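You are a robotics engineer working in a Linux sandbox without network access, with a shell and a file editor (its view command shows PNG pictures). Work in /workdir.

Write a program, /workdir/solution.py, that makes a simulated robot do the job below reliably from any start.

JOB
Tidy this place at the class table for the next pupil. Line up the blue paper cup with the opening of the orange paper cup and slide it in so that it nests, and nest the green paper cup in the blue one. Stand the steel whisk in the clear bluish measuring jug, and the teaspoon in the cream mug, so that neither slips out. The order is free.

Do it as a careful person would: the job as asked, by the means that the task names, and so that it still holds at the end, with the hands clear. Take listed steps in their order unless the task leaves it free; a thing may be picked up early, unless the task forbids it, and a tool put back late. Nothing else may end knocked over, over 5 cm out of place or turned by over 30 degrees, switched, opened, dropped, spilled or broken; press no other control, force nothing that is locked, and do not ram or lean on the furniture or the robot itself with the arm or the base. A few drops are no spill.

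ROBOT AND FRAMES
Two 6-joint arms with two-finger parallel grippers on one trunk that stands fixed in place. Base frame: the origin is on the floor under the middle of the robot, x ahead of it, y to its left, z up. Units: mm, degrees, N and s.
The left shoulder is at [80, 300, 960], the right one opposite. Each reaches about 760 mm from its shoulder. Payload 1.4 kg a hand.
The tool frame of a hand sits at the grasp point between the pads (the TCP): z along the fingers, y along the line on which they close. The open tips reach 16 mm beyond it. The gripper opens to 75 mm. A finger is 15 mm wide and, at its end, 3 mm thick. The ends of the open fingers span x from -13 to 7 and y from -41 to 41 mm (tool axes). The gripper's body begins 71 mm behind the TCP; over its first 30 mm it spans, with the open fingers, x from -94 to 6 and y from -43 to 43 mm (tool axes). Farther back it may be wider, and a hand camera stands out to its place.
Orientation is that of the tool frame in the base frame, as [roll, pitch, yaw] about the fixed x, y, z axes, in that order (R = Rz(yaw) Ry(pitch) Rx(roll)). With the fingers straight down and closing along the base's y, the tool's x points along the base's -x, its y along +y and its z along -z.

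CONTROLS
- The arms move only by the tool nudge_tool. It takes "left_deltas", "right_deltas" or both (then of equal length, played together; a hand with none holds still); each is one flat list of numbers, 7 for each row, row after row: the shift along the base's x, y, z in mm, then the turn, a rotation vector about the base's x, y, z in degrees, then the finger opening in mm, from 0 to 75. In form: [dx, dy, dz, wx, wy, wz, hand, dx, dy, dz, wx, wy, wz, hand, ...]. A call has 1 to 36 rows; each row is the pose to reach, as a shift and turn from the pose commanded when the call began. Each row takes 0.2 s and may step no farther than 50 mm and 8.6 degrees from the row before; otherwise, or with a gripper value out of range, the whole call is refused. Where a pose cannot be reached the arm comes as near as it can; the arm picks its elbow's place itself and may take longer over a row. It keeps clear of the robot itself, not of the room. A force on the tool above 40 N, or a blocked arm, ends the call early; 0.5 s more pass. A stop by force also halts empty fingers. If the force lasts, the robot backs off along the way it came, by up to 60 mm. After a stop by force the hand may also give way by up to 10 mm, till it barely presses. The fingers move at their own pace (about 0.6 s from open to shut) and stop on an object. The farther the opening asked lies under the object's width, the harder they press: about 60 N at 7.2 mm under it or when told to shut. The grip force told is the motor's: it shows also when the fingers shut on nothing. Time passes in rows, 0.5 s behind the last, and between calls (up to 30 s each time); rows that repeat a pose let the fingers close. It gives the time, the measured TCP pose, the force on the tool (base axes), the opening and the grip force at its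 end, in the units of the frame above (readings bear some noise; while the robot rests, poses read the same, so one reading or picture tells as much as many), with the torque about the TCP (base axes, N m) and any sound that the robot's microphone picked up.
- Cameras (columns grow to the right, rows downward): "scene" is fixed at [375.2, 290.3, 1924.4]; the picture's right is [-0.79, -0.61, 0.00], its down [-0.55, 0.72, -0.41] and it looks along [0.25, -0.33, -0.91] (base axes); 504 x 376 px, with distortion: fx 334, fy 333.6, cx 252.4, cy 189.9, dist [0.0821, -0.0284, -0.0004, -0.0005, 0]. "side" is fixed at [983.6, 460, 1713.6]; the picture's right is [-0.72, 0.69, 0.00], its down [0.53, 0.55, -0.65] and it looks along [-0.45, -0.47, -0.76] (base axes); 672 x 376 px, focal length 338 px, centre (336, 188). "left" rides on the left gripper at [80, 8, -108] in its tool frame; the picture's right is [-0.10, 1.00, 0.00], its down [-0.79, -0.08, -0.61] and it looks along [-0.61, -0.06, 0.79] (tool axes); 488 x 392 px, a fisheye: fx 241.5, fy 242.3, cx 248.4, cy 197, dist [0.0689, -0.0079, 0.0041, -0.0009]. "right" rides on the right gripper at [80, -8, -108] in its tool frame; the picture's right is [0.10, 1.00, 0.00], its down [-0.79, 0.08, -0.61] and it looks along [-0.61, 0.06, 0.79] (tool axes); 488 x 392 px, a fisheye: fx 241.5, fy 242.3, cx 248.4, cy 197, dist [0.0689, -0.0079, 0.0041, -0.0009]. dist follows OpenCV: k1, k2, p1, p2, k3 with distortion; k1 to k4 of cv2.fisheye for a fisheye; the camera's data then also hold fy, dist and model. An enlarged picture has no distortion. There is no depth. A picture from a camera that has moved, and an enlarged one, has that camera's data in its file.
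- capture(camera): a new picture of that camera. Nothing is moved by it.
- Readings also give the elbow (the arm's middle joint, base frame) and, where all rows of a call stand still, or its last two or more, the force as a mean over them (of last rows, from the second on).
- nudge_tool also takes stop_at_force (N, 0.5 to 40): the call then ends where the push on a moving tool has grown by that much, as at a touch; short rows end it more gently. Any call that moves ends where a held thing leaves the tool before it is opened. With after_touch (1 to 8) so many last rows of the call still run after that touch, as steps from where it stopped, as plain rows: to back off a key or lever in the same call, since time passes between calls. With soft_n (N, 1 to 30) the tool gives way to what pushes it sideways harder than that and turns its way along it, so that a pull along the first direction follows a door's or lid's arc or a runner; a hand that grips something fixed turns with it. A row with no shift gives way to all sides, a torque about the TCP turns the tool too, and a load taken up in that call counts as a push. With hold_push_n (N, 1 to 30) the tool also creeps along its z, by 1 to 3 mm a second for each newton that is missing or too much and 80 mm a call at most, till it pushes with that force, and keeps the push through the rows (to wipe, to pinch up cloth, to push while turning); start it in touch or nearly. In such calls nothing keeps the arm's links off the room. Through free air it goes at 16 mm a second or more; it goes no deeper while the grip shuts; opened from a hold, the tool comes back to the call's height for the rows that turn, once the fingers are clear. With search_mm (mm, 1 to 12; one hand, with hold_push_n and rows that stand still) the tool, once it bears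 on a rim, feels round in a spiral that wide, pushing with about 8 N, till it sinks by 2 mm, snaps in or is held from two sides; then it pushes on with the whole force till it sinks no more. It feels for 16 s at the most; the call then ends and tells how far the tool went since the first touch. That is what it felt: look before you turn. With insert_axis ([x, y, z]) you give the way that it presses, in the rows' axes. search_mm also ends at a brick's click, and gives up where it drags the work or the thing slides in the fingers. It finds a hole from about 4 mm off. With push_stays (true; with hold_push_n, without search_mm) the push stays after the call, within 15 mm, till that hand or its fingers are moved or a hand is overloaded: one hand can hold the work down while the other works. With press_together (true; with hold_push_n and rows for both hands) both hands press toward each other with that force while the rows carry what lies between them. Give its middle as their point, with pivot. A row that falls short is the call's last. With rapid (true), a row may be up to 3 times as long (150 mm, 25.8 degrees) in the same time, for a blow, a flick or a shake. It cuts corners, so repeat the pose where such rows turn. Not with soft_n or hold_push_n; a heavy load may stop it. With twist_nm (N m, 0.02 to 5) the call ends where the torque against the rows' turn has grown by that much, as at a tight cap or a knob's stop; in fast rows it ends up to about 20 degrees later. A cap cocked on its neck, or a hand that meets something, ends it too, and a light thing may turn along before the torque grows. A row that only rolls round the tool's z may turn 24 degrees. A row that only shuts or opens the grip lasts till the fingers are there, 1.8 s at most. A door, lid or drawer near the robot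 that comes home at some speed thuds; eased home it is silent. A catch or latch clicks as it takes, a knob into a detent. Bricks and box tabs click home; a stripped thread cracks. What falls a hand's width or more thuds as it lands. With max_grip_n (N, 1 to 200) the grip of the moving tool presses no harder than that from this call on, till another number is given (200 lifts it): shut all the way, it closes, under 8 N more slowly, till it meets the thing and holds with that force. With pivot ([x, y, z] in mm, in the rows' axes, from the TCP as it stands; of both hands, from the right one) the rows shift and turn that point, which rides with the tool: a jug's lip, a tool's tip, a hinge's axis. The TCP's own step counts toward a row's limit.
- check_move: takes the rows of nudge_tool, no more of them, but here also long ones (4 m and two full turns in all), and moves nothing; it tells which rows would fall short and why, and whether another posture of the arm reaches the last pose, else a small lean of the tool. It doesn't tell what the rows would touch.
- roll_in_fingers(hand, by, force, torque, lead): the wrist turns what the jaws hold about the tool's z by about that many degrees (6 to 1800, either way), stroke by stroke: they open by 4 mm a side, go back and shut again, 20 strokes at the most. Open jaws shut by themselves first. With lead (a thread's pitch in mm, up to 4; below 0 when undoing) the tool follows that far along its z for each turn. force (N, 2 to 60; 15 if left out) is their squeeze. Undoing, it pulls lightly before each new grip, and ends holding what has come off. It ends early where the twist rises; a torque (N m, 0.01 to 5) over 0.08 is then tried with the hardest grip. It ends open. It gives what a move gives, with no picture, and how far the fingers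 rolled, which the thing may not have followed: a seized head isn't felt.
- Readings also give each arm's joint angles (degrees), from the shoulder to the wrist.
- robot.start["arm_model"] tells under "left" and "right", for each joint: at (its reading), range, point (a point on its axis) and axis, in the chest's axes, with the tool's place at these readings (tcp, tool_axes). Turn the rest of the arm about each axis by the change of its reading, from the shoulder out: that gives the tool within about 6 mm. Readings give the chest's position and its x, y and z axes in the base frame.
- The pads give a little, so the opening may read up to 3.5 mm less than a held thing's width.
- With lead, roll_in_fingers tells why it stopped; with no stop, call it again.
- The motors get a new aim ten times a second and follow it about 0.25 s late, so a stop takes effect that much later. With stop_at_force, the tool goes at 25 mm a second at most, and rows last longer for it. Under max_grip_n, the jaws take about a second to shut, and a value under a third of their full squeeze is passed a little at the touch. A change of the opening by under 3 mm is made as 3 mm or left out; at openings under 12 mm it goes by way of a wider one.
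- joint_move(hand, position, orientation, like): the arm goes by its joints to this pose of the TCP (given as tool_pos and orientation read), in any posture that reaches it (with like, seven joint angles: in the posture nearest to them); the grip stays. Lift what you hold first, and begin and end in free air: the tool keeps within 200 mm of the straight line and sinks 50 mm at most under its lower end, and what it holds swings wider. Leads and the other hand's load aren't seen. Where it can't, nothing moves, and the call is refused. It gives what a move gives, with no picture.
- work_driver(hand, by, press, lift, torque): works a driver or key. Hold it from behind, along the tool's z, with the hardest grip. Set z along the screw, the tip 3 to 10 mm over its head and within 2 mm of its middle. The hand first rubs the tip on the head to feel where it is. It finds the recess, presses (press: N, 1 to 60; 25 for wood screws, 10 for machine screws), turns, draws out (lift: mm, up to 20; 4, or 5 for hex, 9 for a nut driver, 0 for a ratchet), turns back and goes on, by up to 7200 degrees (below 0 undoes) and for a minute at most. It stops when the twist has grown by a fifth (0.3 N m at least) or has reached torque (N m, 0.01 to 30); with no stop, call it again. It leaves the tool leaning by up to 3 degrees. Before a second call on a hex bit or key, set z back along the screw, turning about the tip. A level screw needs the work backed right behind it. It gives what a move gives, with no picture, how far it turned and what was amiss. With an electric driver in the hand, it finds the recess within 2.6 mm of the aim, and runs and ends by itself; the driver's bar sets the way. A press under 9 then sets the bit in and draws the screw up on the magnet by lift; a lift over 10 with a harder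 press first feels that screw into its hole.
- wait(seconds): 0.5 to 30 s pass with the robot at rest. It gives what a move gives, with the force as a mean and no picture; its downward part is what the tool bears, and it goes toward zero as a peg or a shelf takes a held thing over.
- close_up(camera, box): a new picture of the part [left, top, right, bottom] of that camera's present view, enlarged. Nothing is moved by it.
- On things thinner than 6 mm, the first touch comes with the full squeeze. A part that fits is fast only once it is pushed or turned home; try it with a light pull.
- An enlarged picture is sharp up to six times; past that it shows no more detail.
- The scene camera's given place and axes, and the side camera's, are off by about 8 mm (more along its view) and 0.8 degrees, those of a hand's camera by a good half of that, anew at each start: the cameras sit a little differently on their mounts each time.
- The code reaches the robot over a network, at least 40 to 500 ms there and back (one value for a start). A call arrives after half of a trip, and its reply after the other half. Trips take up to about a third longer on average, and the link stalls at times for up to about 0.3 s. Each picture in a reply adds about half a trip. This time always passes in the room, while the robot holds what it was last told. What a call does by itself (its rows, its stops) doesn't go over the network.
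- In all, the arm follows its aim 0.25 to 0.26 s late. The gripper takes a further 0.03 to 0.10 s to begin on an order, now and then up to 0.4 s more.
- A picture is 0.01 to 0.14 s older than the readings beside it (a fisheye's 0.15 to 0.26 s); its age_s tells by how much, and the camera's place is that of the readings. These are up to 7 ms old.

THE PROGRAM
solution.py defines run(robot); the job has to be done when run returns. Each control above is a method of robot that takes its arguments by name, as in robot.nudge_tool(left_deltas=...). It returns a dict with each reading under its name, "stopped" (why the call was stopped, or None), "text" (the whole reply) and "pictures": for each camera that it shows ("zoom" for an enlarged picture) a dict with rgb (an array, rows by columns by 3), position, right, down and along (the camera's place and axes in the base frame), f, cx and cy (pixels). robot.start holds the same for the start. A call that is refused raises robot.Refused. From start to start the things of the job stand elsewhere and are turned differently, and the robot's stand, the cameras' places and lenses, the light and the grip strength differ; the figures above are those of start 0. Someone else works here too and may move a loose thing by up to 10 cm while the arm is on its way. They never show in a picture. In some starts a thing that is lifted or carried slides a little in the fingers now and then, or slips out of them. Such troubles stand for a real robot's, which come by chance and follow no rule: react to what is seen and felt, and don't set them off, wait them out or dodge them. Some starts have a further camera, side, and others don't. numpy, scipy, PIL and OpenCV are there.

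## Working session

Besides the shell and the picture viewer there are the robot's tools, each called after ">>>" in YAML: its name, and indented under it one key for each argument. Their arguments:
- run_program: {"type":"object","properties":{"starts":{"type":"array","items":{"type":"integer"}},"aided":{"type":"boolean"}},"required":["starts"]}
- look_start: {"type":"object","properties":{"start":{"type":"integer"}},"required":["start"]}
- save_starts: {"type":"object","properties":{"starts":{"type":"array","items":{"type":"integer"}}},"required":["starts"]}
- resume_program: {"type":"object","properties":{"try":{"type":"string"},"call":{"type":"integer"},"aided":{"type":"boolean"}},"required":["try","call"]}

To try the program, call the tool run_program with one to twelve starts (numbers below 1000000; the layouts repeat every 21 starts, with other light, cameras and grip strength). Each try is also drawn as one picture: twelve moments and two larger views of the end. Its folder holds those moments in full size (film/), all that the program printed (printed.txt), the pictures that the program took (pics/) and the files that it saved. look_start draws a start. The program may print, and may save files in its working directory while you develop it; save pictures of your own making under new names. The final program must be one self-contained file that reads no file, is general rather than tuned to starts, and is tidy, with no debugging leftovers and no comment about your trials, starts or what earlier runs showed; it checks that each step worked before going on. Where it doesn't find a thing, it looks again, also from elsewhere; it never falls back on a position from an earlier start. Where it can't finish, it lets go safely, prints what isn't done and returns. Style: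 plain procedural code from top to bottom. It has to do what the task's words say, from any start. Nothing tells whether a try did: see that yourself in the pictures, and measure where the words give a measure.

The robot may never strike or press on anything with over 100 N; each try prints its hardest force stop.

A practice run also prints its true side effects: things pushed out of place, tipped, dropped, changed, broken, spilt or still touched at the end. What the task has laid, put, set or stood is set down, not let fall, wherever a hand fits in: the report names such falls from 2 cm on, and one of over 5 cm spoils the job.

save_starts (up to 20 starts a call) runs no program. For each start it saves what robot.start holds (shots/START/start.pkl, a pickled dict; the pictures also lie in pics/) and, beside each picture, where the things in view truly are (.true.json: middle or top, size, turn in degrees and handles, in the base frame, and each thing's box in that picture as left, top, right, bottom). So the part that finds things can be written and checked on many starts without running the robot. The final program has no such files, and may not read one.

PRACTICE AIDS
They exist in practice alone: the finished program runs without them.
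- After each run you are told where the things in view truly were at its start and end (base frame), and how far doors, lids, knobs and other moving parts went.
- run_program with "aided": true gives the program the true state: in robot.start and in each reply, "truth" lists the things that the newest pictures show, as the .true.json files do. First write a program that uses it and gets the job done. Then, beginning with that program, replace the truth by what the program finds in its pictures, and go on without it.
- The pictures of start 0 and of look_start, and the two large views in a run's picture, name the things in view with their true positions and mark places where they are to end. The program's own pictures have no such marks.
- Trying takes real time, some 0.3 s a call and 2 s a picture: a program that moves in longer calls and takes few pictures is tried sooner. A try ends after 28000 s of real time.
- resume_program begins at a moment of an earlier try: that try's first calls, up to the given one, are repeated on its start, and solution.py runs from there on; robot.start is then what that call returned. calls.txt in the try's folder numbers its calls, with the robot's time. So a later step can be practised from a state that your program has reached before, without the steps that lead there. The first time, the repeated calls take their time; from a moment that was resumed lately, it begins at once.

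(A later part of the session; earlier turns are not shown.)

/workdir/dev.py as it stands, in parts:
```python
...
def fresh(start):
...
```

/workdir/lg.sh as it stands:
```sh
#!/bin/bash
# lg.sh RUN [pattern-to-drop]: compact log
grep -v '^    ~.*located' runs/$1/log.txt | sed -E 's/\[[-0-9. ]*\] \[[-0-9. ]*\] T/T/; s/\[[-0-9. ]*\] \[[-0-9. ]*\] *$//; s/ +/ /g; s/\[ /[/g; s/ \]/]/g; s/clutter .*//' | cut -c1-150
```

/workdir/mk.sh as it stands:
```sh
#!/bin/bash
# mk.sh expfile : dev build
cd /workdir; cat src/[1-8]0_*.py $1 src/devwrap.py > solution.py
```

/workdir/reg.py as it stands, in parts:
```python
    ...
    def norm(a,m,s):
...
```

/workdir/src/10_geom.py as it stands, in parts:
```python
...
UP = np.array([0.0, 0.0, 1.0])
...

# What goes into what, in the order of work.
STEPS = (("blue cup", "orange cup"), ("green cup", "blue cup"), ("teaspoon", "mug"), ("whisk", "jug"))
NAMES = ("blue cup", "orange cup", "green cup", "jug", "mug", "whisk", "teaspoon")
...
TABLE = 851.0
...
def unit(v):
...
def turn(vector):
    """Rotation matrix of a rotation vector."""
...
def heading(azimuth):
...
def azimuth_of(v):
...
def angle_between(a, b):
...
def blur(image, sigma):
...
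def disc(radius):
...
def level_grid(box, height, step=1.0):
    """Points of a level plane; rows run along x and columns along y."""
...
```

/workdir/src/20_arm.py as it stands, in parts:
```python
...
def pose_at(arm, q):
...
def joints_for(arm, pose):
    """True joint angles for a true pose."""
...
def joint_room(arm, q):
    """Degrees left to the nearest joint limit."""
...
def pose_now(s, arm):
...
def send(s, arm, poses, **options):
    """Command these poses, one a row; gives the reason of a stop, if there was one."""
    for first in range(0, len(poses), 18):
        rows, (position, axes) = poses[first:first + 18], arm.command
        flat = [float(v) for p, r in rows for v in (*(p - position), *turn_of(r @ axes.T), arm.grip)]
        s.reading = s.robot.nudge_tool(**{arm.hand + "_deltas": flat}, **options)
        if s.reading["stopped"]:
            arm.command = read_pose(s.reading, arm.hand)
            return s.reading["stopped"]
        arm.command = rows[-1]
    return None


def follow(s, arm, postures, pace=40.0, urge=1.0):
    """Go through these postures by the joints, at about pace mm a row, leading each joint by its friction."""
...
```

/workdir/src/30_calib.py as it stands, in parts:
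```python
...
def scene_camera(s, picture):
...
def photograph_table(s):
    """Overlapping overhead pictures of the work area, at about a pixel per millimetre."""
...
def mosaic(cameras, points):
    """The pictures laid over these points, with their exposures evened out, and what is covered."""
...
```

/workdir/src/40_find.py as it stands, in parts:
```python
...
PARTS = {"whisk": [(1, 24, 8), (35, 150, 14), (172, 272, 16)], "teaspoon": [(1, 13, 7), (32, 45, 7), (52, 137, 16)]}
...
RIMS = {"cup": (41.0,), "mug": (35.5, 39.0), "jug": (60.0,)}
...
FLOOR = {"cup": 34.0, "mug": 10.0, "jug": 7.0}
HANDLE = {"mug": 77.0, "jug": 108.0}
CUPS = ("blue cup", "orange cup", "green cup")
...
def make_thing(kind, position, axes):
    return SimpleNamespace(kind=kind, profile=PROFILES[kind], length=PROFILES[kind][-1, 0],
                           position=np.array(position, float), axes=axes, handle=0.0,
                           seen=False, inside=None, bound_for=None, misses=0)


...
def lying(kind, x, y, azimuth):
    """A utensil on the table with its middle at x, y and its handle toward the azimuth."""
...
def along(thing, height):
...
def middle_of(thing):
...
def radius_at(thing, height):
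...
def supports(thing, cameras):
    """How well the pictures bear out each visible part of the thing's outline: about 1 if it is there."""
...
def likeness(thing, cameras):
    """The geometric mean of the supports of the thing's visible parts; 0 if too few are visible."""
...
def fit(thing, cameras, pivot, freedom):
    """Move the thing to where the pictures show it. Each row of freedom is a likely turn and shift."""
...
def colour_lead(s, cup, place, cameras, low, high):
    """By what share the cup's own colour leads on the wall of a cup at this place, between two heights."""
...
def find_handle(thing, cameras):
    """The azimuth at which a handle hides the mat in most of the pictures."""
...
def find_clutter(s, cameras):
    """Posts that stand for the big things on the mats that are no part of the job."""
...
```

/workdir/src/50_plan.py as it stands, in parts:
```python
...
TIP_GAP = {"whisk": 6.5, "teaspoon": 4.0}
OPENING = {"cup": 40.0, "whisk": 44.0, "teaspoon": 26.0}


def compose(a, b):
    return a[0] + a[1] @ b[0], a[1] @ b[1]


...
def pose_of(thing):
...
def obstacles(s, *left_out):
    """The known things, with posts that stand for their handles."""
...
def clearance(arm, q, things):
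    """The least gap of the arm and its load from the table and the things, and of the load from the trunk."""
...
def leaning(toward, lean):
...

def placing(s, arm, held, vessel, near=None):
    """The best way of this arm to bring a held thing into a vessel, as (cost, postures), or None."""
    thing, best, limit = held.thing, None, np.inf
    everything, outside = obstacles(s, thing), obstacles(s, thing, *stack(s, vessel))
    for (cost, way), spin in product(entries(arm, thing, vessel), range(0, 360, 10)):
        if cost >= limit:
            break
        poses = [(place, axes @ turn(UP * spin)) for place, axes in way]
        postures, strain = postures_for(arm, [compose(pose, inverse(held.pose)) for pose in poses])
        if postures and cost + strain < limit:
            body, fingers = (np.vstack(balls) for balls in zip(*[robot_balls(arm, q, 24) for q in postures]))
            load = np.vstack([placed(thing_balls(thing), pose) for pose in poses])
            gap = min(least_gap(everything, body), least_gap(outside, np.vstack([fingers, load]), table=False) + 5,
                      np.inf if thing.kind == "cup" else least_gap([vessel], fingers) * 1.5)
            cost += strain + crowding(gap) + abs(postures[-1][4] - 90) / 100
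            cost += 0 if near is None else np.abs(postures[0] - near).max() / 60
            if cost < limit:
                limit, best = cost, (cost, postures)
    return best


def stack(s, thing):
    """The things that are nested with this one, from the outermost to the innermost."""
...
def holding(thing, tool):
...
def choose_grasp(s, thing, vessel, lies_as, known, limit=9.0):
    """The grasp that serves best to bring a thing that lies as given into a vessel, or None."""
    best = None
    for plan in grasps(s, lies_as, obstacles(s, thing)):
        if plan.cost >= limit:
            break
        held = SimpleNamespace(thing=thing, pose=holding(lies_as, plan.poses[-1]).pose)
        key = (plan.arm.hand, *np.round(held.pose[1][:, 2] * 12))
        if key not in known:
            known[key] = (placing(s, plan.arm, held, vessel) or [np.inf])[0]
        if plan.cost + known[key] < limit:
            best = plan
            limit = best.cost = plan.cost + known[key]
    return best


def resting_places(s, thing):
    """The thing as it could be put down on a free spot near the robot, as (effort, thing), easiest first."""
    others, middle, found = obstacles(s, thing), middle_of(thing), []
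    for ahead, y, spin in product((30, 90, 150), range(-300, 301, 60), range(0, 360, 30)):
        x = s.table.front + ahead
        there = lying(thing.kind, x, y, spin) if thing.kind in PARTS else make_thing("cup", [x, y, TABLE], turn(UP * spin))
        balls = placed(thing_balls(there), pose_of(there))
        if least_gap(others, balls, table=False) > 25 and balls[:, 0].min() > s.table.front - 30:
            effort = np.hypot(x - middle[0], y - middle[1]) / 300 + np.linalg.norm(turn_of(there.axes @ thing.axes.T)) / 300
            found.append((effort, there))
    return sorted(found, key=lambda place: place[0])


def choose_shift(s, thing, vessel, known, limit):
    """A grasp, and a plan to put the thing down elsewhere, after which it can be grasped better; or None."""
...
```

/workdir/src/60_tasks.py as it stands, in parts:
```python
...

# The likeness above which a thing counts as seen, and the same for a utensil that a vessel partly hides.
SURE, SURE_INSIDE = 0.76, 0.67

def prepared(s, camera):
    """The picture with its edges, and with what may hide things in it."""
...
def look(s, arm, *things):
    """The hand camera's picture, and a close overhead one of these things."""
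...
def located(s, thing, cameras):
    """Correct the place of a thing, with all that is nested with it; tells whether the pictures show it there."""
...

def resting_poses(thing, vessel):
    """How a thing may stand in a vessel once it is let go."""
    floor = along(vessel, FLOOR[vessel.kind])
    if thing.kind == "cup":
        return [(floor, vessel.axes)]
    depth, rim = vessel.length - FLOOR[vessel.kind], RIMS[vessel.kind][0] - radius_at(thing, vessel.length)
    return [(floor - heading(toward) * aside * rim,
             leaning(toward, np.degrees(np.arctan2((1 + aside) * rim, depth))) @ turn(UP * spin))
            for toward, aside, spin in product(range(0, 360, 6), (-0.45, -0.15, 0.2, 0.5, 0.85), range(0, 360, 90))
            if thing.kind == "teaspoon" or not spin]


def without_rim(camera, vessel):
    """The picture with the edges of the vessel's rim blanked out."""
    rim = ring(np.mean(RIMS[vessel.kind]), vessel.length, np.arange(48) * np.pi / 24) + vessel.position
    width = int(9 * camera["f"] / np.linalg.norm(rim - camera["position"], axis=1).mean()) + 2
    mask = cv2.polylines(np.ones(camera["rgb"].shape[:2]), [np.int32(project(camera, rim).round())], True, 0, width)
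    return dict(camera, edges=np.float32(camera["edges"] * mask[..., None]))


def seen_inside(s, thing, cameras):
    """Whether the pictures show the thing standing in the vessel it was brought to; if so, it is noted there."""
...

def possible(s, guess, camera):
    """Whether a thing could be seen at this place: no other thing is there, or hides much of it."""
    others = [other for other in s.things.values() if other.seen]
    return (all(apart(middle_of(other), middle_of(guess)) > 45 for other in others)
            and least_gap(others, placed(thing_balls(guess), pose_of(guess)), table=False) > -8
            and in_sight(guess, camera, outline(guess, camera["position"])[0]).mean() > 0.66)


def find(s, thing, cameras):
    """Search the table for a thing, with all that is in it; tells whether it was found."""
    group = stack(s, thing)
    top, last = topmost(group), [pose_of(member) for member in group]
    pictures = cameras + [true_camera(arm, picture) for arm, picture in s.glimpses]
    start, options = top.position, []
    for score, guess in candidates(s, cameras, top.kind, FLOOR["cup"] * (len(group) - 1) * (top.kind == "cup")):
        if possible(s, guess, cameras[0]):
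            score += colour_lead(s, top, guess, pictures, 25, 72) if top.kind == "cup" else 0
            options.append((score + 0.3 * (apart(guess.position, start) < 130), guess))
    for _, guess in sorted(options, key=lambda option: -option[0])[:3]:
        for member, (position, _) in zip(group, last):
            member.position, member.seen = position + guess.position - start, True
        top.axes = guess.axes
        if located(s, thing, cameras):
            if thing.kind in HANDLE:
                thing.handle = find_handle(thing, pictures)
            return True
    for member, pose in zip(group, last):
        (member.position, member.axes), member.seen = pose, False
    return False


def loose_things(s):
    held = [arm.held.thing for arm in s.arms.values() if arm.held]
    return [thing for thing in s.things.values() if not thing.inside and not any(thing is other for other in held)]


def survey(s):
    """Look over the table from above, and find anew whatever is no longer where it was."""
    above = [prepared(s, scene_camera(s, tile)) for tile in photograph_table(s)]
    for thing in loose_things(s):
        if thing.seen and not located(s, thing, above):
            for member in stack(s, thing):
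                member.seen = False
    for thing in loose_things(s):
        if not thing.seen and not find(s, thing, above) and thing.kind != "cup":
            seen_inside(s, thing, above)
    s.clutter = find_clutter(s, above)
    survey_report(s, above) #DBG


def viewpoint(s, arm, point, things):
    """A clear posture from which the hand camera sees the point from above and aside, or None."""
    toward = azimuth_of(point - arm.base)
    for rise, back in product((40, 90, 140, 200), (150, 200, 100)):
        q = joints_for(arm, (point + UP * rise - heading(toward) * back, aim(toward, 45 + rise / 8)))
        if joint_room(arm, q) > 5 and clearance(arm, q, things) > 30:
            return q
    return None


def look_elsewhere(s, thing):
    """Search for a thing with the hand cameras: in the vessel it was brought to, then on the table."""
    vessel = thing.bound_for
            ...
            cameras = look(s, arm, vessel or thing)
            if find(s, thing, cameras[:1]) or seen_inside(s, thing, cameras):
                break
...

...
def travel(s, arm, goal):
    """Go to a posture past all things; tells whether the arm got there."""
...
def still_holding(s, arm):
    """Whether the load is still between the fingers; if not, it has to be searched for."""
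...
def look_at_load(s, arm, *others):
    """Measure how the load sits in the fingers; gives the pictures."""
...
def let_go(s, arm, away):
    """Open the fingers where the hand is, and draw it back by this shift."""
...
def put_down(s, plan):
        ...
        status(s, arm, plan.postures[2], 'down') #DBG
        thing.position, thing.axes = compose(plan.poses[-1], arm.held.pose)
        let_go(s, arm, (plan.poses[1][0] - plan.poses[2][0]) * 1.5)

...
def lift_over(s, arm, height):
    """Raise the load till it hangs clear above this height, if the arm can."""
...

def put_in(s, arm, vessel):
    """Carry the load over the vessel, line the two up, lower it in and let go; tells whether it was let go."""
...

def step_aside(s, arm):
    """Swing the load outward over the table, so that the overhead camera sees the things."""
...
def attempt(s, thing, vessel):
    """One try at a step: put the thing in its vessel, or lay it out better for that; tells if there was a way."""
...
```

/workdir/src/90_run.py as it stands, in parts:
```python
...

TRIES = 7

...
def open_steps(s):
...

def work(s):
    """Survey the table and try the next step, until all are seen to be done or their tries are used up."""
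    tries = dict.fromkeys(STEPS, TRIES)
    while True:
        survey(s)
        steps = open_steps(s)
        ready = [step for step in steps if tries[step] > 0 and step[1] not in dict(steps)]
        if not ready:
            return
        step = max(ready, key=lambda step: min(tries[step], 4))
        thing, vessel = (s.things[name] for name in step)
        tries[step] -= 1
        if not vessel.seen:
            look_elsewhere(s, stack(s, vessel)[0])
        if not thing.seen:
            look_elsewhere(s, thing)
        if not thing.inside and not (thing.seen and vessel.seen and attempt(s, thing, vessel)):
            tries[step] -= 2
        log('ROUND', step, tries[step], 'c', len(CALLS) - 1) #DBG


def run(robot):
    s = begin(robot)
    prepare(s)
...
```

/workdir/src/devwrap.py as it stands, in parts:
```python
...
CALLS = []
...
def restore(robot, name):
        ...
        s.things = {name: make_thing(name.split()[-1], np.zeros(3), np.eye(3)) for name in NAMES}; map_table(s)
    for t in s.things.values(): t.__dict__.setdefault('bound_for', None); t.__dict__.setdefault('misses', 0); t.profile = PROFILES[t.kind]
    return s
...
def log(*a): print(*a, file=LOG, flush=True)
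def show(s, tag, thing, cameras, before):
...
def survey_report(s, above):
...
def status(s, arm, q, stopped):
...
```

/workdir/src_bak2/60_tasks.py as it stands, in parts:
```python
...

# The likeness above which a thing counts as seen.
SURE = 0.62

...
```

```bash
cd /workdir; python - <<'EOF'
import re
def sub(f,a,b):
    t=open(f).read(); assert t.count(a)==1,(f,a,t.count(a)); open(f,'w').write(t.replace(a,b))
def between(f,a,b,new):
    t=open(f).read(); i=t.index(a); j=t.index(b,i); open(f,'w').write(t[:i]+new+t[j:])
T='src/60_tasks.py'; P='src/50_plan.py'; F='src/40_find.py'; A='src/20_arm.py'; R='src/90_run.py'; G='src/10_geom.py'
sub(G,'''# What goes into what, in the order of work.
STEPS = (("blue cup", "orange cup"), ("green cup", "blue cup"), ("teaspoon", "mug"), ("whisk", "jug"))''',
'''# What goes into what, in the order of work; the light, tall stack of cups is finished last.
STEPS = (("blue cup", "orange cup"), ("teaspoon", "mug"), ("whisk", "jug"), ("green cup", "blue cup"))''')
sub(A,'''        s.reading = s.robot.nudge_tool(**{arm.hand + "_deltas": flat}, **options)
''','''        try:
            s.reading = s.robot.nudge_tool(**{arm.hand + "_deltas": flat}, **options)
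        except s.robot.Refused as refusal:
            log('  REFUSED', refusal) #DBG
            return f"refused: {refusal}"
''')
sub(F,'seen=False, inside=None, bound_for=None, misses=0)','seen=False, inside=None, bound_for=None, misses=0, empty=None)')
sub(T,'''# The likeness above which a thing counts as seen, and the same for a utensil that a vessel partly hides.
SURE, SURE_INSIDE = 0.76, 0.67''','''# The likeness above which a thing counts as seen.
SURE = 0.76''')
between(T,'def resting_poses','def possible','''def hidden(thing, cameras):
    return len(supports(thing, cameras)) < 4


def seen_nested(s, cup, cameras):
    """Whether the pictures show the cup, in its colour, nested in the one it was brought to; if so, it is noted there."""
    vessel, last = cup.bound_for, pose_of(cup)
    if not (cup.kind == "cup" and vessel and vessel.seen):
        return False
    cup.position, cup.axes = nested = along(vessel, FLOOR["cup"]), vessel.axes
    fit(cup, cameras, middle_of(cup), np.diag([2.5, 2.5, 0, 3, 3, 3]))
    show(s, 'inside', cup, cameras, nested) #DBG
    log(f'   colour {colour_lead(s, cup, cup, cameras[:1], 70, 79):.2f}') #DBG
    cup.seen = (np.linalg.norm(cup.position - nested[0]) < 16 and angle_between(cup.axes[:, 2], UP) < 12
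                and likeness(cup, cameras) > SURE and colour_lead(s, cup, cup, cameras[:1], 70, 79) > 0.15)
    (cup.position, cup.axes), cup.inside = (nested, vessel) if cup.seen else (last, None)
    return cup.seen


def opening_view(vessel, cameras):
    """A top view of the vessel's opening, in logarithms of brightness."""
    reach = int(RIMS[vessel.kind][-1]) + 5
    return np.log(blur(mosaic(cameras, level_grid((-reach, reach + 1) * 2, vessel.length) + vessel.position)[0], 0.8) + 25)


def filled(vessel, cameras):
    """Whether the vessel's opening shows something that it did not show while it was empty."""
    view = opening_view(vessel, cameras)
    view -= np.median(view - vessel.empty, (0, 1))
    change = np.maximum(view - cv2.dilate(vessel.empty, disc(1)), cv2.erode(vessel.empty, disc(1)) - view).max(-1)
    log('   filled', vessel.kind, ((change > 0.25) * disc(len(view) // 2)).sum()) #DBG
    return ((change > 0.25) * disc(len(view) // 2)).sum() > 50


''')
between(T,'def loose_things','def viewpoint','''def survey(s):
    """Look over the table from above: what is still in its place, what is in its vessel, and where the rest is."""
    above = [prepared(s, scene_camera(s, tile)) for tile in photograph_table(s)]
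    held = [arm.held.thing for arm in s.arms.values() if arm.held]
    things = [thing for thing in s.things.values() if not any(thing is load for load in held)]
    for thing in things:
        if thing.seen and not thing.inside and not located(s, thing, above):
            for member in stack(s, thing):
                member.seen = False
    for thing in things:
        if thing.kind in PARTS and thing.bound_for and thing.bound_for.seen:
            thing.seen = filled(thing.bound_for, above)
            thing.inside = thing.bound_for if thing.seen else None
        if not thing.seen and not thing.inside:
            find(s, thing, above)
    for thing, vessel in ((s.things[name], s.things[target]) for name, target in STEPS):
        if thing.kind in PARTS and vessel.seen and not thing.bound_for:
            vessel.empty = opening_view(vessel, above)
    s.clutter = find_clutter(s, above)
    survey_report(s, above) #DBG


''')
sub(T,'''            if thing.kind in HANDLE:
                thing.handle = find_handle(thing, pictures)
            return True''','''            if thing.kind in HANDLE:
                thing.handle = find_handle(thing, pictures)
            thing.bound_for = None
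            return True''')
sub(T,'find(s, thing, cameras[:1]) or seen_inside(s, thing, cameras):','seen_nested(s, thing, cameras) or find(s, thing, cameras[:1]):')
sub(T,'''        thing.position, thing.axes = compose(plan.poses[-1], arm.held.pose)
''','''        (thing.position, thing.axes), thing.bound_for = compose(plan.poses[-1], arm.held.pose), None
''')
between(T,'def put_in','def step_aside','''def sees_vessel(s, arm, vessel):
    """Measure the load and the vessel under it, from farther back if it is hidden; tells whether it is there."""
    cameras = look_at_load(s, arm, vessel)
    position, axes = pose_now(s, arm)
    back = joints_for(arm, (position - unit((position - arm.base) * [1, 1, 0]) * 90, axes))
    if (hidden(vessel, cameras) and joint_room(arm, back) > 3
            and clearance(arm, back, obstacles(s, arm.held.thing)) > 10 and travel(s, arm, back)):
        log('  BACKED OFF') #DBG
        cameras = look(s, arm, vessel)
    return located(s, vessel, cameras)


def lowered_in(s, arm, vessel):
    """Whether the pictures show the load's lower end well down inside the vessel."""
    cameras = look_at_load(s, arm, vessel)
    if not hidden(vessel, cameras) and not located(s, vessel, cameras):
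        return False
    x, y, z = (arm.held.thing.position - vessel.position) @ vessel.axes
    log('   lowered', np.array([x, y, z])) #DBG
    return np.hypot(x, y) < radius_at(vessel, 0) - 5 and z < FLOOR[vessel.kind] + 45


def put_in(s, arm, vessel):
    """Carry the load over the vessel, line the two up, lower it in and let go; tells whether it was let go."""
    thing, near = arm.held.thing, None
    lift_over(s, arm, along(vessel, vessel.length)[2])
    for _ in range(2):
        way = still_holding(s, arm) and placing(s, arm, arm.held, vessel, near)
        if not way: log('  NO WAY') #DBG
        if not (way and travel(s, arm, way[1][0]) and still_holding(s, arm)):
            return False
        if near is None and not sees_vessel(s, arm, vessel):
            return False
        near, postures, thing.bound_for = way[1][0], way[1], vessel
    log(f'   way {way[0]:.1f}') #DBG
    stopped = reach(s, arm, postures[0], 10, 4) or follow(s, arm, postures[1:], 10)
    status(s, arm, postures[-1], stopped) #DBG
    if stopped or not still_holding(s, arm) or not lowered_in(s, arm, vessel):
        follow(s, arm, postures[-2::-1], 10)
        return False
    if thing.kind == "cup":
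        let_go(s, arm, UP * 35)
        seen_nested(s, thing, look(s, arm, thing, vessel))
    else:
        let_go(s, arm, -pose_now(s, arm)[1][:, 2] * 55)
        toward, (aside, lean) = azimuth_of(thing.axes[:, 2]), SLANT[thing.kind]
        thing.position, thing.axes = along(vessel, FLOOR[vessel.kind]) - heading(toward) * aside, leaning(toward, lean + 7)
    return True


''')
between(P,'''    if thing.kind == "cup":
        back = azimuth_of''','def placing','''    if thing.kind == "cup":
        back = azimuth_of(arm.base - vessel.position)
        ways = [(lean / 3 + extra / 6,
                 [(place, leaning(back, lean + extra * share)) for place, share in zip(
                     np.linspace(above + UP * (lean + extra) / 2, floor + UP * (11 + 1.6 * lean) - heading(back) * lean / 3, 4),
                     (1, 0.7, 0.2, 0))])
                for lean, extra in product((0, 4, 9, 15), (0, 6, 12, 18))]
        return sorted(ways, key=first_of)
    (aside, rest), care = SLANT[thing.kind], 0.1 if thing.kind == "whisk" else 0.02
    slants = [(rest * share, aside * share) for share in (1, 2 / 3, 1 / 3)] + [(rest * 2 / 3, 0), (rest / 3, -aside / 2), (0, -aside)]
    ways = [((rest - lean) * care + (height - 4) / 12,
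             [(place, leaning(toward, lean)) for place in np.linspace(above, floor + UP * height - heading(toward) * back, 4)])
            for (lean, back), toward, height in product(slants, range(0, 360, 45), (4, 13))]
    return sorted(ways, key=first_of)


''')
sub(P,'''OPENING = {"cup": 40.0, "whisk": 44.0, "teaspoon": 26.0}
''','''OPENING = {"cup": 40.0, "whisk": 44.0, "teaspoon": 26.0}
# A cup in a flatter pinch than this swings in the fingers till the pinch is this steep.
FLATTEST_PINCH = 27.0
# How far off the vessel's middle a utensil's head is set, and how it then leans: a little short of the rim.
SLANT = {"whisk": (20, 26), "teaspoon": (13, 24)}
''')
sub(P,'''        held = SimpleNamespace(thing=thing, pose=holding(lies_as, plan.poses[-1]).pose)
''','''        position, axes = plan.poses[-1]
        swing = max(FLATTEST_PINCH + 90 - angle_between(axes[:, 2], UP), 0) * (thing.kind == "cup")
        held = SimpleNamespace(thing=thing, pose=holding(lies_as, (position, axes @ turn([0, swing, 0]))).pose)
''')
sub(P,'return sorted(found, key=lambda place: place[0])','return sorted(found, key=first_of)')
sub(R,'TRIES = 7','TRIES = 12')
between(R,'def work','def run','''def work(s):
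    """Survey the table and try the next step, until all are seen to be done or their tries are used up."""
    tries, put_off = dict.fromkeys(STEPS, TRIES), dict.fromkeys(STEPS, 0)
    while True:
        survey(s)
        steps = open_steps(s)
        ready = [step for step in steps if tries[step] > 0 and step[1] not in dict(steps)]
        if not ready:
            return
        step = min(ready, key=put_off.get)
        thing, vessel = (s.things[name] for name in step)
        tries[step] -= 1
        if not vessel.seen:
            look_elsewhere(s, stack(s, vessel)[0])
        if not thing.seen and not thing.inside:
            look_elsewhere(s, thing)
        if not thing.inside and not (thing.seen and vessel.seen and attempt(s, thing, vessel)):
            tries[step] -= 3
            put_off[step] += 1
        log('ROUND', step, tries[step], 'c', len(CALLS) - 1) #DBG


''')
sub('src/devwrap.py',"t.__dict__.setdefault('misses', 0);","t.__dict__.setdefault('misses', 0); t.__dict__.setdefault('empty', None);")
EOF
cat > tplan.py <<'EOF'
exec(open('dev.py').read())
def truth_things(truth):
    things={}; cups=list(CUPS)
    for t in truth:
        n=t['name']
        if n=='paper cup': things[cups.pop(0)]=make_thing('cup',[*t['centre'][:2],TABLE],np.eye(3))
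        if n in('mug','measuring jug'):
            k=n.split()[-1]; c=np.array(t['centre'])-(19 if k=='mug' else 15)*heading(t['yaw']); things[k]=make_thing(k,[c[0],c[1],TABLE],np.eye(3)); things[k].handle=t['yaw']
        if n in PARTS: things[n]=lying(n,*t['centre'][:2],t['yaw']+180)
    return things
def layout(n):
    s=fresh(pickle.load(open(f'shots/{n}/start.pkl','rb')))
    tr=json.load(open(f'shots/{n}/pics/000_scene.true.json')); tr=tr['things'] if isinstance(tr,dict) else tr
    s.things=truth_things(tr); s.table=SimpleNamespace(front=min(t['centre'][0] for t in tr if t['name']=='baking mat')-250); s.clutter=[]; return s
if __name__=='__main__':
  order=[STEPS[int(c)] for c in sys.argv[3]]; back=float(sys.argv[4])
  for n in range(int(sys.argv[1]),int(sys.argv[2])):
    s=layout(n); out=[]; t0=time.time()
    for arm in s.arms.values(): arm.error[9]=-back
    for a,b in order:
        th,v=s.things[a],s.things[b]; known={}; r=choose_grasp(s,th,v,th,known); pre=''
        if not r or r.cost>3 and th.kind!="cup":
            sh=choose_shift(s,th,v,known,r.cost-0.5 if r else 15)
            if sh:
                pre=f"[{r.cost if r else 99:.0f}{sh[0].arm.hand[0]}]"
                th.position,th.axes=compose(sh[1].poses[-1],holding(th,sh[0].poses[-1]).pose); r=choose_grasp(s,th,v,th,known)
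        if r:
            arm=r.arm; p=r.poses[-1]; pitch=angle_between(p[1][:,2],UP)-90
            held=holding(th,(p[0],p[1]@turn([0,max(FLATTEST_PINCH-pitch,0)*(th.kind=='cup'),0])))
            w=placing(s,arm,held,v); p2=pose_at(arm,w[1][-1]); th.position,th.axes=compose(p2,held.pose); L=angle_between(th.axes[:,2],UP)
            if th.kind=='cup': th.position,th.axes=v.position+UP*34,np.eye(3)
            else:
                toward,(aside,lean)=azimuth_of(th.axes[:,2]),SLANT[th.kind]; th.position,th.axes=along(v,FLOOR[v.kind])-heading(toward)*aside,leaning(toward,lean+7)
            th.inside=v
            out.append(f"{a[:2]} {pre}{arm.hand[0]}{r.cost:.1f} "+(f"p{pitch:.0f}" if th.kind=='cup' else '')+f"L{L:.0f}")
        else: out.append(a[:2]+' NONE')
    print(n,'|'.join(out),round(time.time()-t0),flush=True)
EOF
sed -i "s/^for f in sorted(glob.glob('\/workdir\/src\/\[1-9\]0_\*.py')).*/&\nlog=show=lambda *a: None/" dev.py; export OMP_NUM_THREADS=1; timeout 560 python tplan.py 0 10 0123 12 > v/p1.txt & timeout 560 python tplan.py 10 20 0123 12 > v/p2.txt; wait; cat v/p1.txt v/p2.txt
```

```text
0 bl l0.7 p30L0|te [6l]r1.4 L0|wh [99r]r0.0 L26|gr l1.1 p25L0 21
1 bl l1.7 p30L0|te [99r]r2.6 L24|wh r1.6 L26|gr l2.2 p25L0 15
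2 bl l1.8 p30L0|te l3.2 L8|wh r1.0 L26|gr l3.1 p30L4 14
3 bl l0.7 p30L0|te [3l]l1.8 L24|wh r0.3 L26|gr l1.9 p16L0 10
4 bl r1.1 p25L0|te [99r]r2.1 L16|wh r1.1 L26|gr l4.4 p25L4 13
5 bl l0.0 p38L0|te r2.0 L16|wh r0.0 L26|gr l0.0 p38L0 7
6 bl l1.1 p25L0|te [99r]r2.2 L16|wh r2.2 L26|gr l1.7 p30L0 18
7 bl l1.1 p25L0|te [99r]r2.2 L16|wh r2.2 L26|gr l1.7 p30L0 18
8 bl l1.1 p25L0|te [99l]l3.4 L8|wh r0.7 L26|gr l1.7 p30L0 14
9 bl l0.0 p38L0|te [4l]l1.2 L8|wh r0.0 L26|gr l1.1 p25L0 16
10 bl l0.0 p38L0|te [6r]r1.5 L24|wh r1.1 L26|gr l0.0 p38L0 13
11 bl l0.7 p30L0|te [99l]r1.4 L0|wh r2.8 L17|gr l1.2 p25L0 21
12 bl l0.0 p38L0|te [99r]l4.5 L0|wh [99r]r0.0 L26|gr l0.2 p38L0 25
13 bl l1.7 p30L0|te [99r]r2.7 L24|wh r1.6 L26|gr l2.2 p25L0 15
14 bl r0.7 p30L0|te [6r]r1.5 L24|wh r1.2 L26|gr l1.1 p25L0 9
15 bl l3.1 p30L4|te l3.4 L24|wh r0.7 L26|gr l4.6 p25L4 6
16 bl l0.0 p38L0|te [99l]r0.8 L8|wh r0.0 L26|gr l0.3 p38L0 18
17 bl r0.7 p30L0|te [6r]r1.5 L24|wh r1.2 L26|gr l1.1 p25L0 9
18 bl l0.0 p38L0|te [4r]r0.9 L8|wh r0.2 L26|gr l1.1 p25L0 18
19 bl l0.0 p38L0|te [99r]r4.9 L16|wh r1.0 L26|gr l1.5 p20L0 15
```

```bash
cd /workdir; export OMP_NUM_THREADS=1; timeout 560 python tplan.py 0 10 1203 12 > v/p1.txt & timeout 560 python tplan.py 10 20 1203 12 > v/p2.txt; wait; cat v/p1.txt v/p2.txt
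```

```text
0 te [6l]r1.4 L0|wh [99r]r0.0 L26|bl l0.7 p30L0|gr l1.1 p25L0 18
1 te [99r]r2.6 L24|wh r1.6 L26|bl l1.7 p30L0|gr l2.2 p25L0 11
2 te l3.2 L8|wh r1.0 L26|bl l1.8 p30L0|gr l3.1 p30L4 13
3 te l3.4 L24|wh r0.3 L26|bl l0.7 p30L0|gr l1.9 p16L0 16
4 te [99r]r2.1 L16|wh r1.1 L26|bl r1.1 p25L0|gr l4.4 p25L4 9
5 te r2.0 L16|wh r0.0 L26|bl l0.0 p38L0|gr l0.0 p38L0 7
6 te [99r]r2.2 L16|wh r2.2 L26|bl l1.1 p25L0|gr l1.7 p30L0 15
7 te [99r]r2.2 L16|wh r2.2 L26|bl l1.1 p25L0|gr l1.7 p30L0 15
8 te [99l]r4.7 L16|wh r0.7 L26|bl l1.1 p25L0|gr l1.7 p30L0 13
9 te [4r]l1.4 L0|wh r0.0 L26|bl l0.0 p38L0|gr l1.1 p25L0 19
10 te r4.9 L24|wh r1.1 L26|bl l0.0 p38L0|gr l0.0 p38L0 6
11 te [99l]r1.4 L0|wh r2.8 L17|bl l0.7 p30L0|gr l1.2 p25L0 17
12 te [5r]l2.2 L0|wh [99r]r0.0 L26|bl l0.0 p38L0|gr l0.2 p38L0 22
13 te [99r]r2.7 L24|wh r1.6 L26|bl l1.7 p30L0|gr l2.2 p25L0 12
14 te r5.1 L24|wh r1.2 L26|bl r0.7 p30L0|gr l1.1 p25L0 5
15 te l3.4 L24|wh r0.7 L26|bl l3.1 p30L4|gr l4.6 p25L4 6
16 te [99l]r0.8 L8|wh r0.0 L26|bl l0.0 p38L0|gr l0.3 p38L0 17
17 te r5.1 L24|wh r1.2 L26|bl r0.7 p30L0|gr l1.1 p25L0 5
18 te [4r]r0.8 L8|wh r0.2 L26|bl l0.0 p38L0|gr l1.1 p25L0 20
19 te [99r]r4.9 L16|wh r1.0 L26|bl l0.0 p38L0|gr l1.5 p20L0 16
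```

```bash
cd /workdir; ./mk.sh src/90_run.py; python -c "
import ast;ast.parse(open('solution.py').read())"; python -m pyflakes solution.py 2>&1 | head
```

```text
python3.13: No module named pyflakes
```

>>> run_program:
  starts: [36,23,12,40,24,16]
  aided: true

```text
start 36: the program ran to its end; ended at 411 s after 288 calls; force stops 0; side effects: none; picture: runs/021_start36/film.png
truly, at the start (base frame, mm): paper cup middle [526.0, 360.0, 902.0], turned -179.0 degrees; paper cup middle [731.0, 148.0, 902.0], turned -115.0 degrees; paper cup middle [746.0, 345.0, 902.0], turned -16.0 degrees; whisk middle [422.0, -195.0, 877.0], turned -116.0 degrees; measuring jug middle [714.0, -148.0, 924.0], turned -176.0 degrees; teaspoon middle [455.0, 111.0, 858.0], turned -176.0 degrees; mug middle [693.0, -20.0, 899.0], turned 10.0 degrees; baking mat middle [650.0, 603.0, 851.0], its own corners [[400.0, 948.0, 851.0], [400.0, 258.0, 851.0], [900.0, 258.0, 851.0], [900.0, 948.0, 851.0]], 100% lying open; lidded tub middle [660.0, 590.0, 884.0], turned -164.0 degrees; lidded tub lid middle [660.0, 590.0, 916.0], turned -164.0 degrees; baking mat middle [655.0, -105.0, 851.0], its own corners [[405.0, 235.0, 851.0], [405.0, -445.0, 851.0], [905.0, -445.0, 851.0], [905.0, 235.0, 851.0]], 100% lying open; sealed glove box middle [470.0, -280.0, 512.0], turned -85.0 degrees
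truly, at the end (base frame, mm): paper cup middle [730.0, 178.0, 938.0], turned -157.0 degrees; paper cup middle [730.0, 178.0, 900.0], turned -103.0 degrees; paper cup middle [730.0, 179.0, 971.0], turned -13.0 degrees; whisk middle [725.0, -184.0, 978.0], turned 88.0 degrees; measuring jug middle [714.0, -148.0, 924.0], turned -177.0 degrees; teaspoon middle [689.0, -37.0, 921.0], turned 137.0 degrees; mug middle [693.0, -20.0, 899.0], turned 10.0 degrees
Done: the cups are nested, the teaspoon stands in the mug and the whisk in the jug.

start 23: the program ran to its end; ended at 522 s after 380 calls; force stops 0; side effects: none; picture: runs/021_start23/film.png
truly, at the start (base frame, mm): paper cup middle [430.0, 211.0, 902.0], turned -174.0 degrees; paper cup middle [712.0, 145.0, 902.0], turned 153.0 degrees; paper cup middle [609.0, 290.0, 902.0], turned 110.0 degrees; whisk middle [526.0, -254.0, 877.0], turned 85.0 degrees; measuring jug middle [702.0, -199.0, 924.0], turned -144.0 degrees; teaspoon middle [463.0, -5.0, 858.0], turned 33.0 degrees; mug middle [742.0, -26.0, 899.0], turned -95.0 degrees; baking mat middle [655.0, -155.0, 851.0], its own corners [[405.0, 185.0, 851.0], [405.0, -495.0, 851.0], [905.0, -495.0, 851.0], [905.0, 185.0, 851.0]], 100% lying open; baking mat middle [650.0, 553.0, 851.0], its own corners [[400.0, 898.0, 851.0], [400.0, 208.0, 851.0], [900.0, 208.0, 851.0], [900.0, 898.0, 851.0]], 100% lying open; lidded tub middle [660.0, 540.0, 884.0], turned -164.0 degrees; lidded tub lid middle [660.0, 540.0, 916.0], turned -164.0 degrees; sealed glove box middle [470.0, -330.0, 512.0], turned -85.0 degrees
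truly, at the end (base frame, mm): paper cup middle [430.0, 211.0, 902.0], turned -174.0 degrees; paper cup middle [712.0, 145.0, 902.0], turned 153.0 degrees; paper cup middle [609.0, 290.0, 902.0], turned 110.0 degrees; whisk middle [682.0, -166.0, 977.0], turned -39.0 degrees; measuring jug middle [701.0, -197.0, 924.0], turned -142.0 degrees; teaspoon middle [715.0, -4.0, 927.0], turned 4.0 degrees; mug middle [742.0, -26.0, 899.0], turned -95.0 degrees
Not done: the blue cup is not seen in the orange cup.
Not done: the green cup is not seen in the blue cup.

start 12: the program ran to its end; ended at 582 s after 368 calls; force stops 0; side effects: none; picture: runs/021_start12/film.png
truly, at the start (base frame, mm): paper cup middle [477.0, 339.0, 902.0], turned 105.0 degrees; paper cup middle [602.0, 100.0, 902.0], turned 179.0 degrees; paper cup middle [668.0, 339.0, 902.0], turned -23.0 degrees; whisk middle [434.0, -221.0, 877.0], turned 49.0 degrees; measuring jug middle [720.0, -200.0, 924.0], turned 145.0 degrees; teaspoon middle [429.0, 24.0, 858.0], turned -156.0 degrees; mug middle [737.0, 76.0, 899.0], turned -26.0 degrees; baking mat middle [655.0, -155.0, 851.0], its own corners [[405.0, 185.0, 851.0], [405.0, -495.0, 851.0], [905.0, -495.0, 851.0], [905.0, 185.0, 851.0]], 100% lying open; sealed glove box middle [470.0, -330.0, 512.0], turned -85.0 degrees; lidded tub middle [660.0, 540.0, 884.0], turned -164.0 degrees; baking mat middle [650.0, 553.0, 851.0], its own corners [[400.0, 898.0, 851.0], [400.0, 208.0, 851.0], [900.0, 208.0, 851.0], [900.0, 898.0, 851.0]], 100% lying open; lidded tub lid middle [660.0, 540.0, 916.0], turned -164.0 degrees
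truly, at the end (base frame, mm): paper cup middle [613.0, 93.0, 934.0], turned 96.0 degrees; paper cup middle [614.0, 92.0, 900.0], turned 168.0 degrees; paper cup middle [612.0, 94.0, 968.0], turned -14.0 degrees; whisk middle [706.0, -180.0, 979.0], turned -33.0 degrees; measuring jug middle [719.0, -200.0, 924.0], turned 145.0 degrees; teaspoon middle [731.0, 69.0, 920.0], turned 121.0 degrees; mug middle [737.0, 76.0, 899.0], turned -26.0 degrees
Done: the cups are nested, the teaspoon stands in the mug and the whisk in the jug.

start 40: the program ran to its end; ended at 813 s after 519 calls; force stops 0; side effects: cup tipped; cup b tipped; cup c tipped; cup was pushed out of place; picture: runs/021_start40/film.png
truly, at the start (base frame, mm): paper cup middle [394.0, 266.0, 901.0], turned 96.0 degrees; paper cup middle [520.0, 101.0, 902.0], turned 102.0 degrees; paper cup middle [764.0, 251.0, 902.0], turned -77.0 degrees; whisk middle [479.0, -259.0, 877.0], turned -92.0 degrees; measuring jug middle [712.0, -282.0, 924.0], turned -122.0 degrees; teaspoon middle [557.0, -66.0, 858.0], turned -89.0 degrees; mug middle [776.0, -25.0, 899.0], turned -42.0 degrees; lidded tub middle [660.0, 540.0, 884.0], turned -164.0 degrees; lidded tub lid middle [660.0, 540.0, 916.0], turned -164.0 degrees; baking mat middle [650.0, 553.0, 851.0], its own corners [[400.0, 898.0, 851.0], [400.0, 208.0, 851.0], [900.0, 208.0, 851.0], [900.0, 898.0, 851.0]], 100% lying open; baking mat middle [655.0, -155.0, 851.0], its own corners [[405.0, 185.0, 851.0], [405.0, -495.0, 851.0], [905.0, -494.0, 851.0], [905.0, 185.0, 851.0]], 100% lying open
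truly, at the end (base frame, mm): paper cup middle [501.0, 222.0, 888.0], turned 131.0 degrees; paper cup middle [525.0, 245.0, 885.0], turned 132.0 degrees; paper cup middle [458.0, 181.0, 890.0], turned -48.0 degrees; whisk middle [713.0, -305.0, 979.0], turned 81.0 degrees; measuring jug middle [712.0, -282.0, 924.0], turned -123.0 degrees; teaspoon middle [738.0, -26.0, 925.0], turned 30.0 degrees; mug middle [775.0, -25.0, 899.0], turned -42.0 degrees
Not done: the green cup is not seen in the blue cup.

start 24: the program ran to its end; ended at 402 s after 257 calls; force stops 0; side effects: none; picture: runs/021_start24/film.png
truly, at the start (base frame, mm): paper cup middle [398.0, 211.0, 902.0], turned -50.0 degrees; paper cup middle [641.0, 99.0, 902.0], turned -110.0 degrees; paper cup middle [776.0, 288.0, 902.0], turned -167.0 degrees; whisk middle [483.0, -260.0, 877.0], turned 75.0 degrees; measuring jug middle [696.0, -294.0, 924.0], turned 102.0 degrees; teaspoon middle [432.0, 59.0, 858.0], turned 137.0 degrees; mug middle [612.0, -29.0, 899.0], turned -16.0 degrees; lidded tub middle [660.0, 540.0, 884.0], turned -164.0 degrees; lidded tub lid middle [660.0, 540.0, 916.0], turned -164.0 degrees; baking mat middle [650.0, 553.0, 851.0], its own corners [[400.0, 898.0, 851.0], [400.0, 208.0, 851.0], [900.0, 208.0, 851.0], [900.0, 898.0, 851.0]], 100% lying open; baking mat middle [655.0, -155.0, 851.0], its own corners [[405.0, 185.0, 851.0], [405.0, -495.0, 851.0], [905.0, -495.0, 851.0], [905.0, 185.0, 851.0]], 100% lying open
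truly, at the end (base frame, mm): paper cup middle [618.0, 101.0, 937.0], turned -62.0 degrees; paper cup middle [618.0, 101.0, 900.0], turned -120.0 degrees; paper cup middle [618.0, 100.0, 971.0], turned 162.0 degrees; whisk middle [702.0, -345.0, 976.0], turned 91.0 degrees; measuring jug middle [696.0, -293.0, 924.0], turned 102.0 degrees; teaspoon middle [610.0, -36.0, 921.0], turned 141.0 degrees; mug middle [612.0, -29.0, 899.0], turned -16.0 degrees
Done: the cups are nested, the teaspoon stands in the mug and the whisk in the jug.

start 16: the program ran to its end; ended at 512 s after 316 calls; force stops 0; side effects: none; picture: runs/021_start16/film.png
truly, at the start (base frame, mm): paper cup middle [385.0, 175.0, 901.0], turned 32.0 degrees; paper cup middle [602.0, 99.0, 902.0], turned 176.0 degrees; paper cup middle [690.0, 380.0, 902.0], turned -34.0 degrees; whisk middle [471.0, -265.0, 877.0], turned 72.0 degrees; measuring jug middle [654.0, -353.0, 924.0], turned -56.0 degrees; teaspoon middle [551.0, -35.0, 858.0], turned 171.0 degrees; mug middle [710.0, -29.0, 899.0], turned -40.0 degrees; baking mat middle [655.0, -155.0, 851.0], its own corners [[405.0, 185.0, 851.0], [405.0, -495.0, 851.0], [905.0, -495.0, 851.0], [905.0, 185.0, 851.0]], 100% lying open; lidded tub middle [660.0, 540.0, 884.0], turned -164.0 degrees; lidded tub lid middle [660.0, 540.0, 916.0], turned -164.0 degrees; baking mat middle [650.0, 553.0, 851.0], its own corners [[400.0, 898.0, 851.0], [400.0, 208.0, 851.0], [900.0, 208.0, 851.0], [900.0, 898.0, 851.0]], 100% lying open
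truly, at the end (base frame, mm): paper cup middle [620.0, 88.0, 936.0], turned -13.0 degrees; paper cup middle [620.0, 88.0, 902.0], turned 157.0 degrees; paper cup middle [620.0, 88.0, 973.0], turned -72.0 degrees; whisk middle [636.0, -306.0, 979.0], turned -82.0 degrees; measuring jug middle [653.0, -352.0, 924.0], turned -56.0 degrees; teaspoon middle [724.0, -5.0, 926.0], turned -175.0 degrees; mug middle [712.0, -27.0, 899.0], turned -42.0 degrees
Done: the cups are nested, the teaspoon stands in the mug and the whisk in the jug.
```

```bash
cd /workdir; ./lg.sh 021_start23 | grep -v SURVEY | head -24 | cut -c1-120; echo; ./lg.sh 021_start40 | sed -n '/whisk., .jug/,$p' | head -40 | cut -c1-130; python creep.py 021_start{36,12,24,16,40}
```

```text
kept state2.pkl after call 51
PLAN cup 2.1 left None
 [1] c66 located cup mv [-0.3 -0.4 0.] 0.0d L0.66 T[-2 3 0] z902 t0/0
ROUND ('blue cup', 'orange cup') 11 c 68
PLAN cup 2.1 left None
 [2] c83 located cup mv [-0.1 -0.4 0.] 0.0d L0.71 T[-2 3 0] z902 t0/0
ROUND ('blue cup', 'orange cup') 10 c 85
PLAN cup 2.1 left None
 [3] c100 located cup mv [-0.3 -0.3 0.] 0.0d L0.66 T[-2 3 0] z902 t0/0
ROUND ('blue cup', 'orange cup') 9 c 102
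PLAN cup 2.1 left None
 [4] c117 located cup mv [-0.3 -0.4 0.] 0.0d L0.67 T[-2 3 0] z902 t0/0
ROUND ('blue cup', 'orange cup') 8 c 119
PLAN cup 2.1 left None
 [5] c134 located cup mv [0. -0.1 0.] 0.0d L0.65 T[-2 3 0] z902 t0/0
ROUND ('blue cup', 'orange cup') 7 c 136
PLAN cup 2.1 left None
 [6] c151 located cup mv [-0.1 -0.5 0.] 0.0d L0.65 T[-2 3 0] z902 t0/0
ROUND ('blue cup', 'orange cup') 6 c 153
PLAN cup 2.1 left None
 [7] c168 located cup mv [-0.2 -0.4 0.] 0.0d L0.70 T[-2 3 0] z902 t0/0
ROUND ('blue cup', 'orange cup') 5 c 170
PLAN cup 2.1 left None
 [8] c185 located cup mv [-0.2 -0.4 0.] 0.0d L0.69 T[-2 3 0] z902 t0/0

ROUND ('whisk', 'jug') 11 c 334
 filled jug 1231
 filled mug 141
SURVEY c343 unseen [] 
PLAN cup 1.1 left None
 [38] c348 located cup mv [0.1 -0.9 0.] 0.0d L0.90 T[8 1 0] z902 t0/0
 c349 t563 err [-1.3 0.4 -0.4] 0.1 F [-8.8 1.5 -1.3] w 40.0 0.0 
 [39] c352 located cup mv [-0.9 -1.1 0.] 0.0d L0.94 T[9 2 0] z902 t0/0
 c353 t567 err [-0.3 0.4 2.8] 0.1 F [5.4 0.1 0.7] w 40.0 0.0 
 c354 t570 err [0.6 0.4 0.7] 0.4 F [4.3 -0.1 0.5] w 6.5 14.4 closed
 [40] c358 held cup mv [3.4 0.2 -2.8] 1.0d L1.11 T[8 1 4] z929 t1/1
 [41] c363 held cup mv [8.6 -0.8 5.] 7.4d L0.99 T[1 -1 -3] z1053 t1/7
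 [42] c363 located cup mv [2.5 -0.8 0.] 0.0d L0.98 T[3 -1 0] z935 t0/0
 way 0.2
 c366 t588 err [4.5 -3.7 4.2] 1.5 F [0.2 0.3 1.8] w 6.5 14.5 
 [43] c369 held cup mv [0. -3.6 2.5] 3.0d L1.16 T[0 3 -3] z984 t6/4
 [44] c369 located cup mv [-9.5 0.1 0.] 0.0d L0.76 T[14 -6 -2] z934 t1/0
 filled jug 1221
 filled mug 142
SURVEY c381 unseen ['blue cup', 'orange cup'] 
 c383 t612 err [3.3 -1.2 -1.5] 0.9 F [1.9 -1.9 1.4] w 0.0 33.0 down
ROUND ('green cup', 'blue cup') 11 c 387
 filled jug 1197
 filled mug 142
SURVEY c396 unseen ['blue cup', 'orange cup', 'green cup'] 
 [45] c400 located cup mv [-3. 3.4 0.] 0.0d L0.63 [0.1 0.3 1.1 1.1 0.9 1. 1.] T[121 -148 -48] z888 t85/0
 [46] c400 located cup mv [-0.4 -1.6 0.] 0.0d L0.54 [-0.1 -0.3 1.1 0.9 1.5 0.6 0.9] T[-32 -78 -50] z885 t84/0
 [47] c400 located cup mv [-1.1 -0.6 0.] 0.0d L0.70 [0.9 0.3 0.9 0.4 1.1 1.3 0.6] T[80 -158 -50] z885 t84/0
 [48] c404 located cup mv [-1.1 -0.1 0.] 0.0d L0.37 [-0.1 -0.3 0.9 0.7 1.1 0.6 0.2] T[-116 -163 -50] z885 t84/0
 [49] c404 located cup mv [1.4 -0.5 0.] 0.0d L0.37 [-0.3 -0.5 1.1 0.6 1.2 0.8 0.1] T[-173 83 -50] z885 t84/0
 [50] c404 located cup mv [0.1 -0.6 0.] 0.0d L0.62 [0.6 0.7 0.3 0.6 1.1 0.7 0.5] T[-85 43 -50] z885 t84/0
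 [51] c409 located cup mv [1.3 -5.2 0.] 0.0d L0.67 [0.3 0.3 1.2 0.7 0.8 1. 1.1] T[51 120 -46] z890 t88/0
 [52] c409 located cup mv [-0.3 1. 0.] 0.0d L0.55 [-0.6 -0.7 1.2 1.1 1.3 0.4 1.4] T[-351 155 -50] z885 t84/0
 [53] c409 located cup mv [-3.3 0.1 0.] 0.0d L0.55 [-0.7 -0.3 1.3 0.9 1. 0.8 1.1] T[-248 202 -50] z885 t84/0
 [54] c414 located cup mv [-1. 1.9 0.] 0.0d L0.53 [0.1 0.3 1.3 0.7 0.4 0.8 0.9] T[81 435 -46] z890 t88/0
 [55] c414 located cup mv [3.9 1.3 0.] 0.0d L0.65 [0.6 0.1 1. 0.8 0.6 1.2 1.1] T[82 406 -46] z890 t88/0
 [56] c414 located cup mv [1.5 -1.7 0.] 0.0d L0.53 [0.8 0.3 0.6 0.4 1.5 0.2 0.6] T[-102 548 -46] z890 t88/0
 [57] c418 located cup mv [-1.1 -0.7 0.] 0.0d L0.58 [0.7 -0.3 1.2 0.4 1.2 0.9 0.5] T[-255 660 -46] z890 t88/0
 [58] c418 located cup mv [-3.2 -0.4 0.] 0.0d L0.43 [-0.2 -0. 0.6 1.1 1.1 0.5 0.5] T[-171 355 -46] z890 t88/0
 [59] c418 located cup mv [-2. 1.2 0.] 0.0d L0.49 [-0.2 -0.1 0.9 1. 1.3 0.3 1.2] T[-330 707 -46] z890 t88/0
021_start36 0s n1 0 | 42s n1 0 | 82s n1 0 | 122s n1 0 | 171s n2 4 | 212s n2 3 | 252s n2 3 | 292s n2 3 | 337s n2 3
021_start12 0s n1 0 | 44s n1 0 | 84s n1 0 | 126s n1 0 | 168s n1 0 | 208s n1 0 | 278s n2 13 | 337s n2 13 | 380s n2 13 | 421s n2 13 | 461s n2 13 | 502s n2 13 | 545s n2 13
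021_start24 0s n1 0 | 45s n1 0 | 85s n1 0 | 128s n1 0 | 179s n2 4 | 225s n2 4 | 267s n2 4 | 308s n2 4 | 348s n2 4 | 389s n3 7
021_start16 0s n1 0 | 43s n1 0 | 85s n1 0 | 127s n1 0 | 168s n2 5 | 209s n2 5 | 268s n2 5 | 308s n2 5 | 351s n2 8 | 393s n2 8 | 436s n2 8 | 476s n2 19
021_start40 0s n1 0 | 40s n1 0 | 81s n1 0 | 121s n1 0 | 163s n1 0 | 207s n1 0 | 252s n1 0 | 309s n2 1 | 375s n2 2 | 430s n2 2 | 471s n2 2 | 512s n2 2 | 558s n2 2
```

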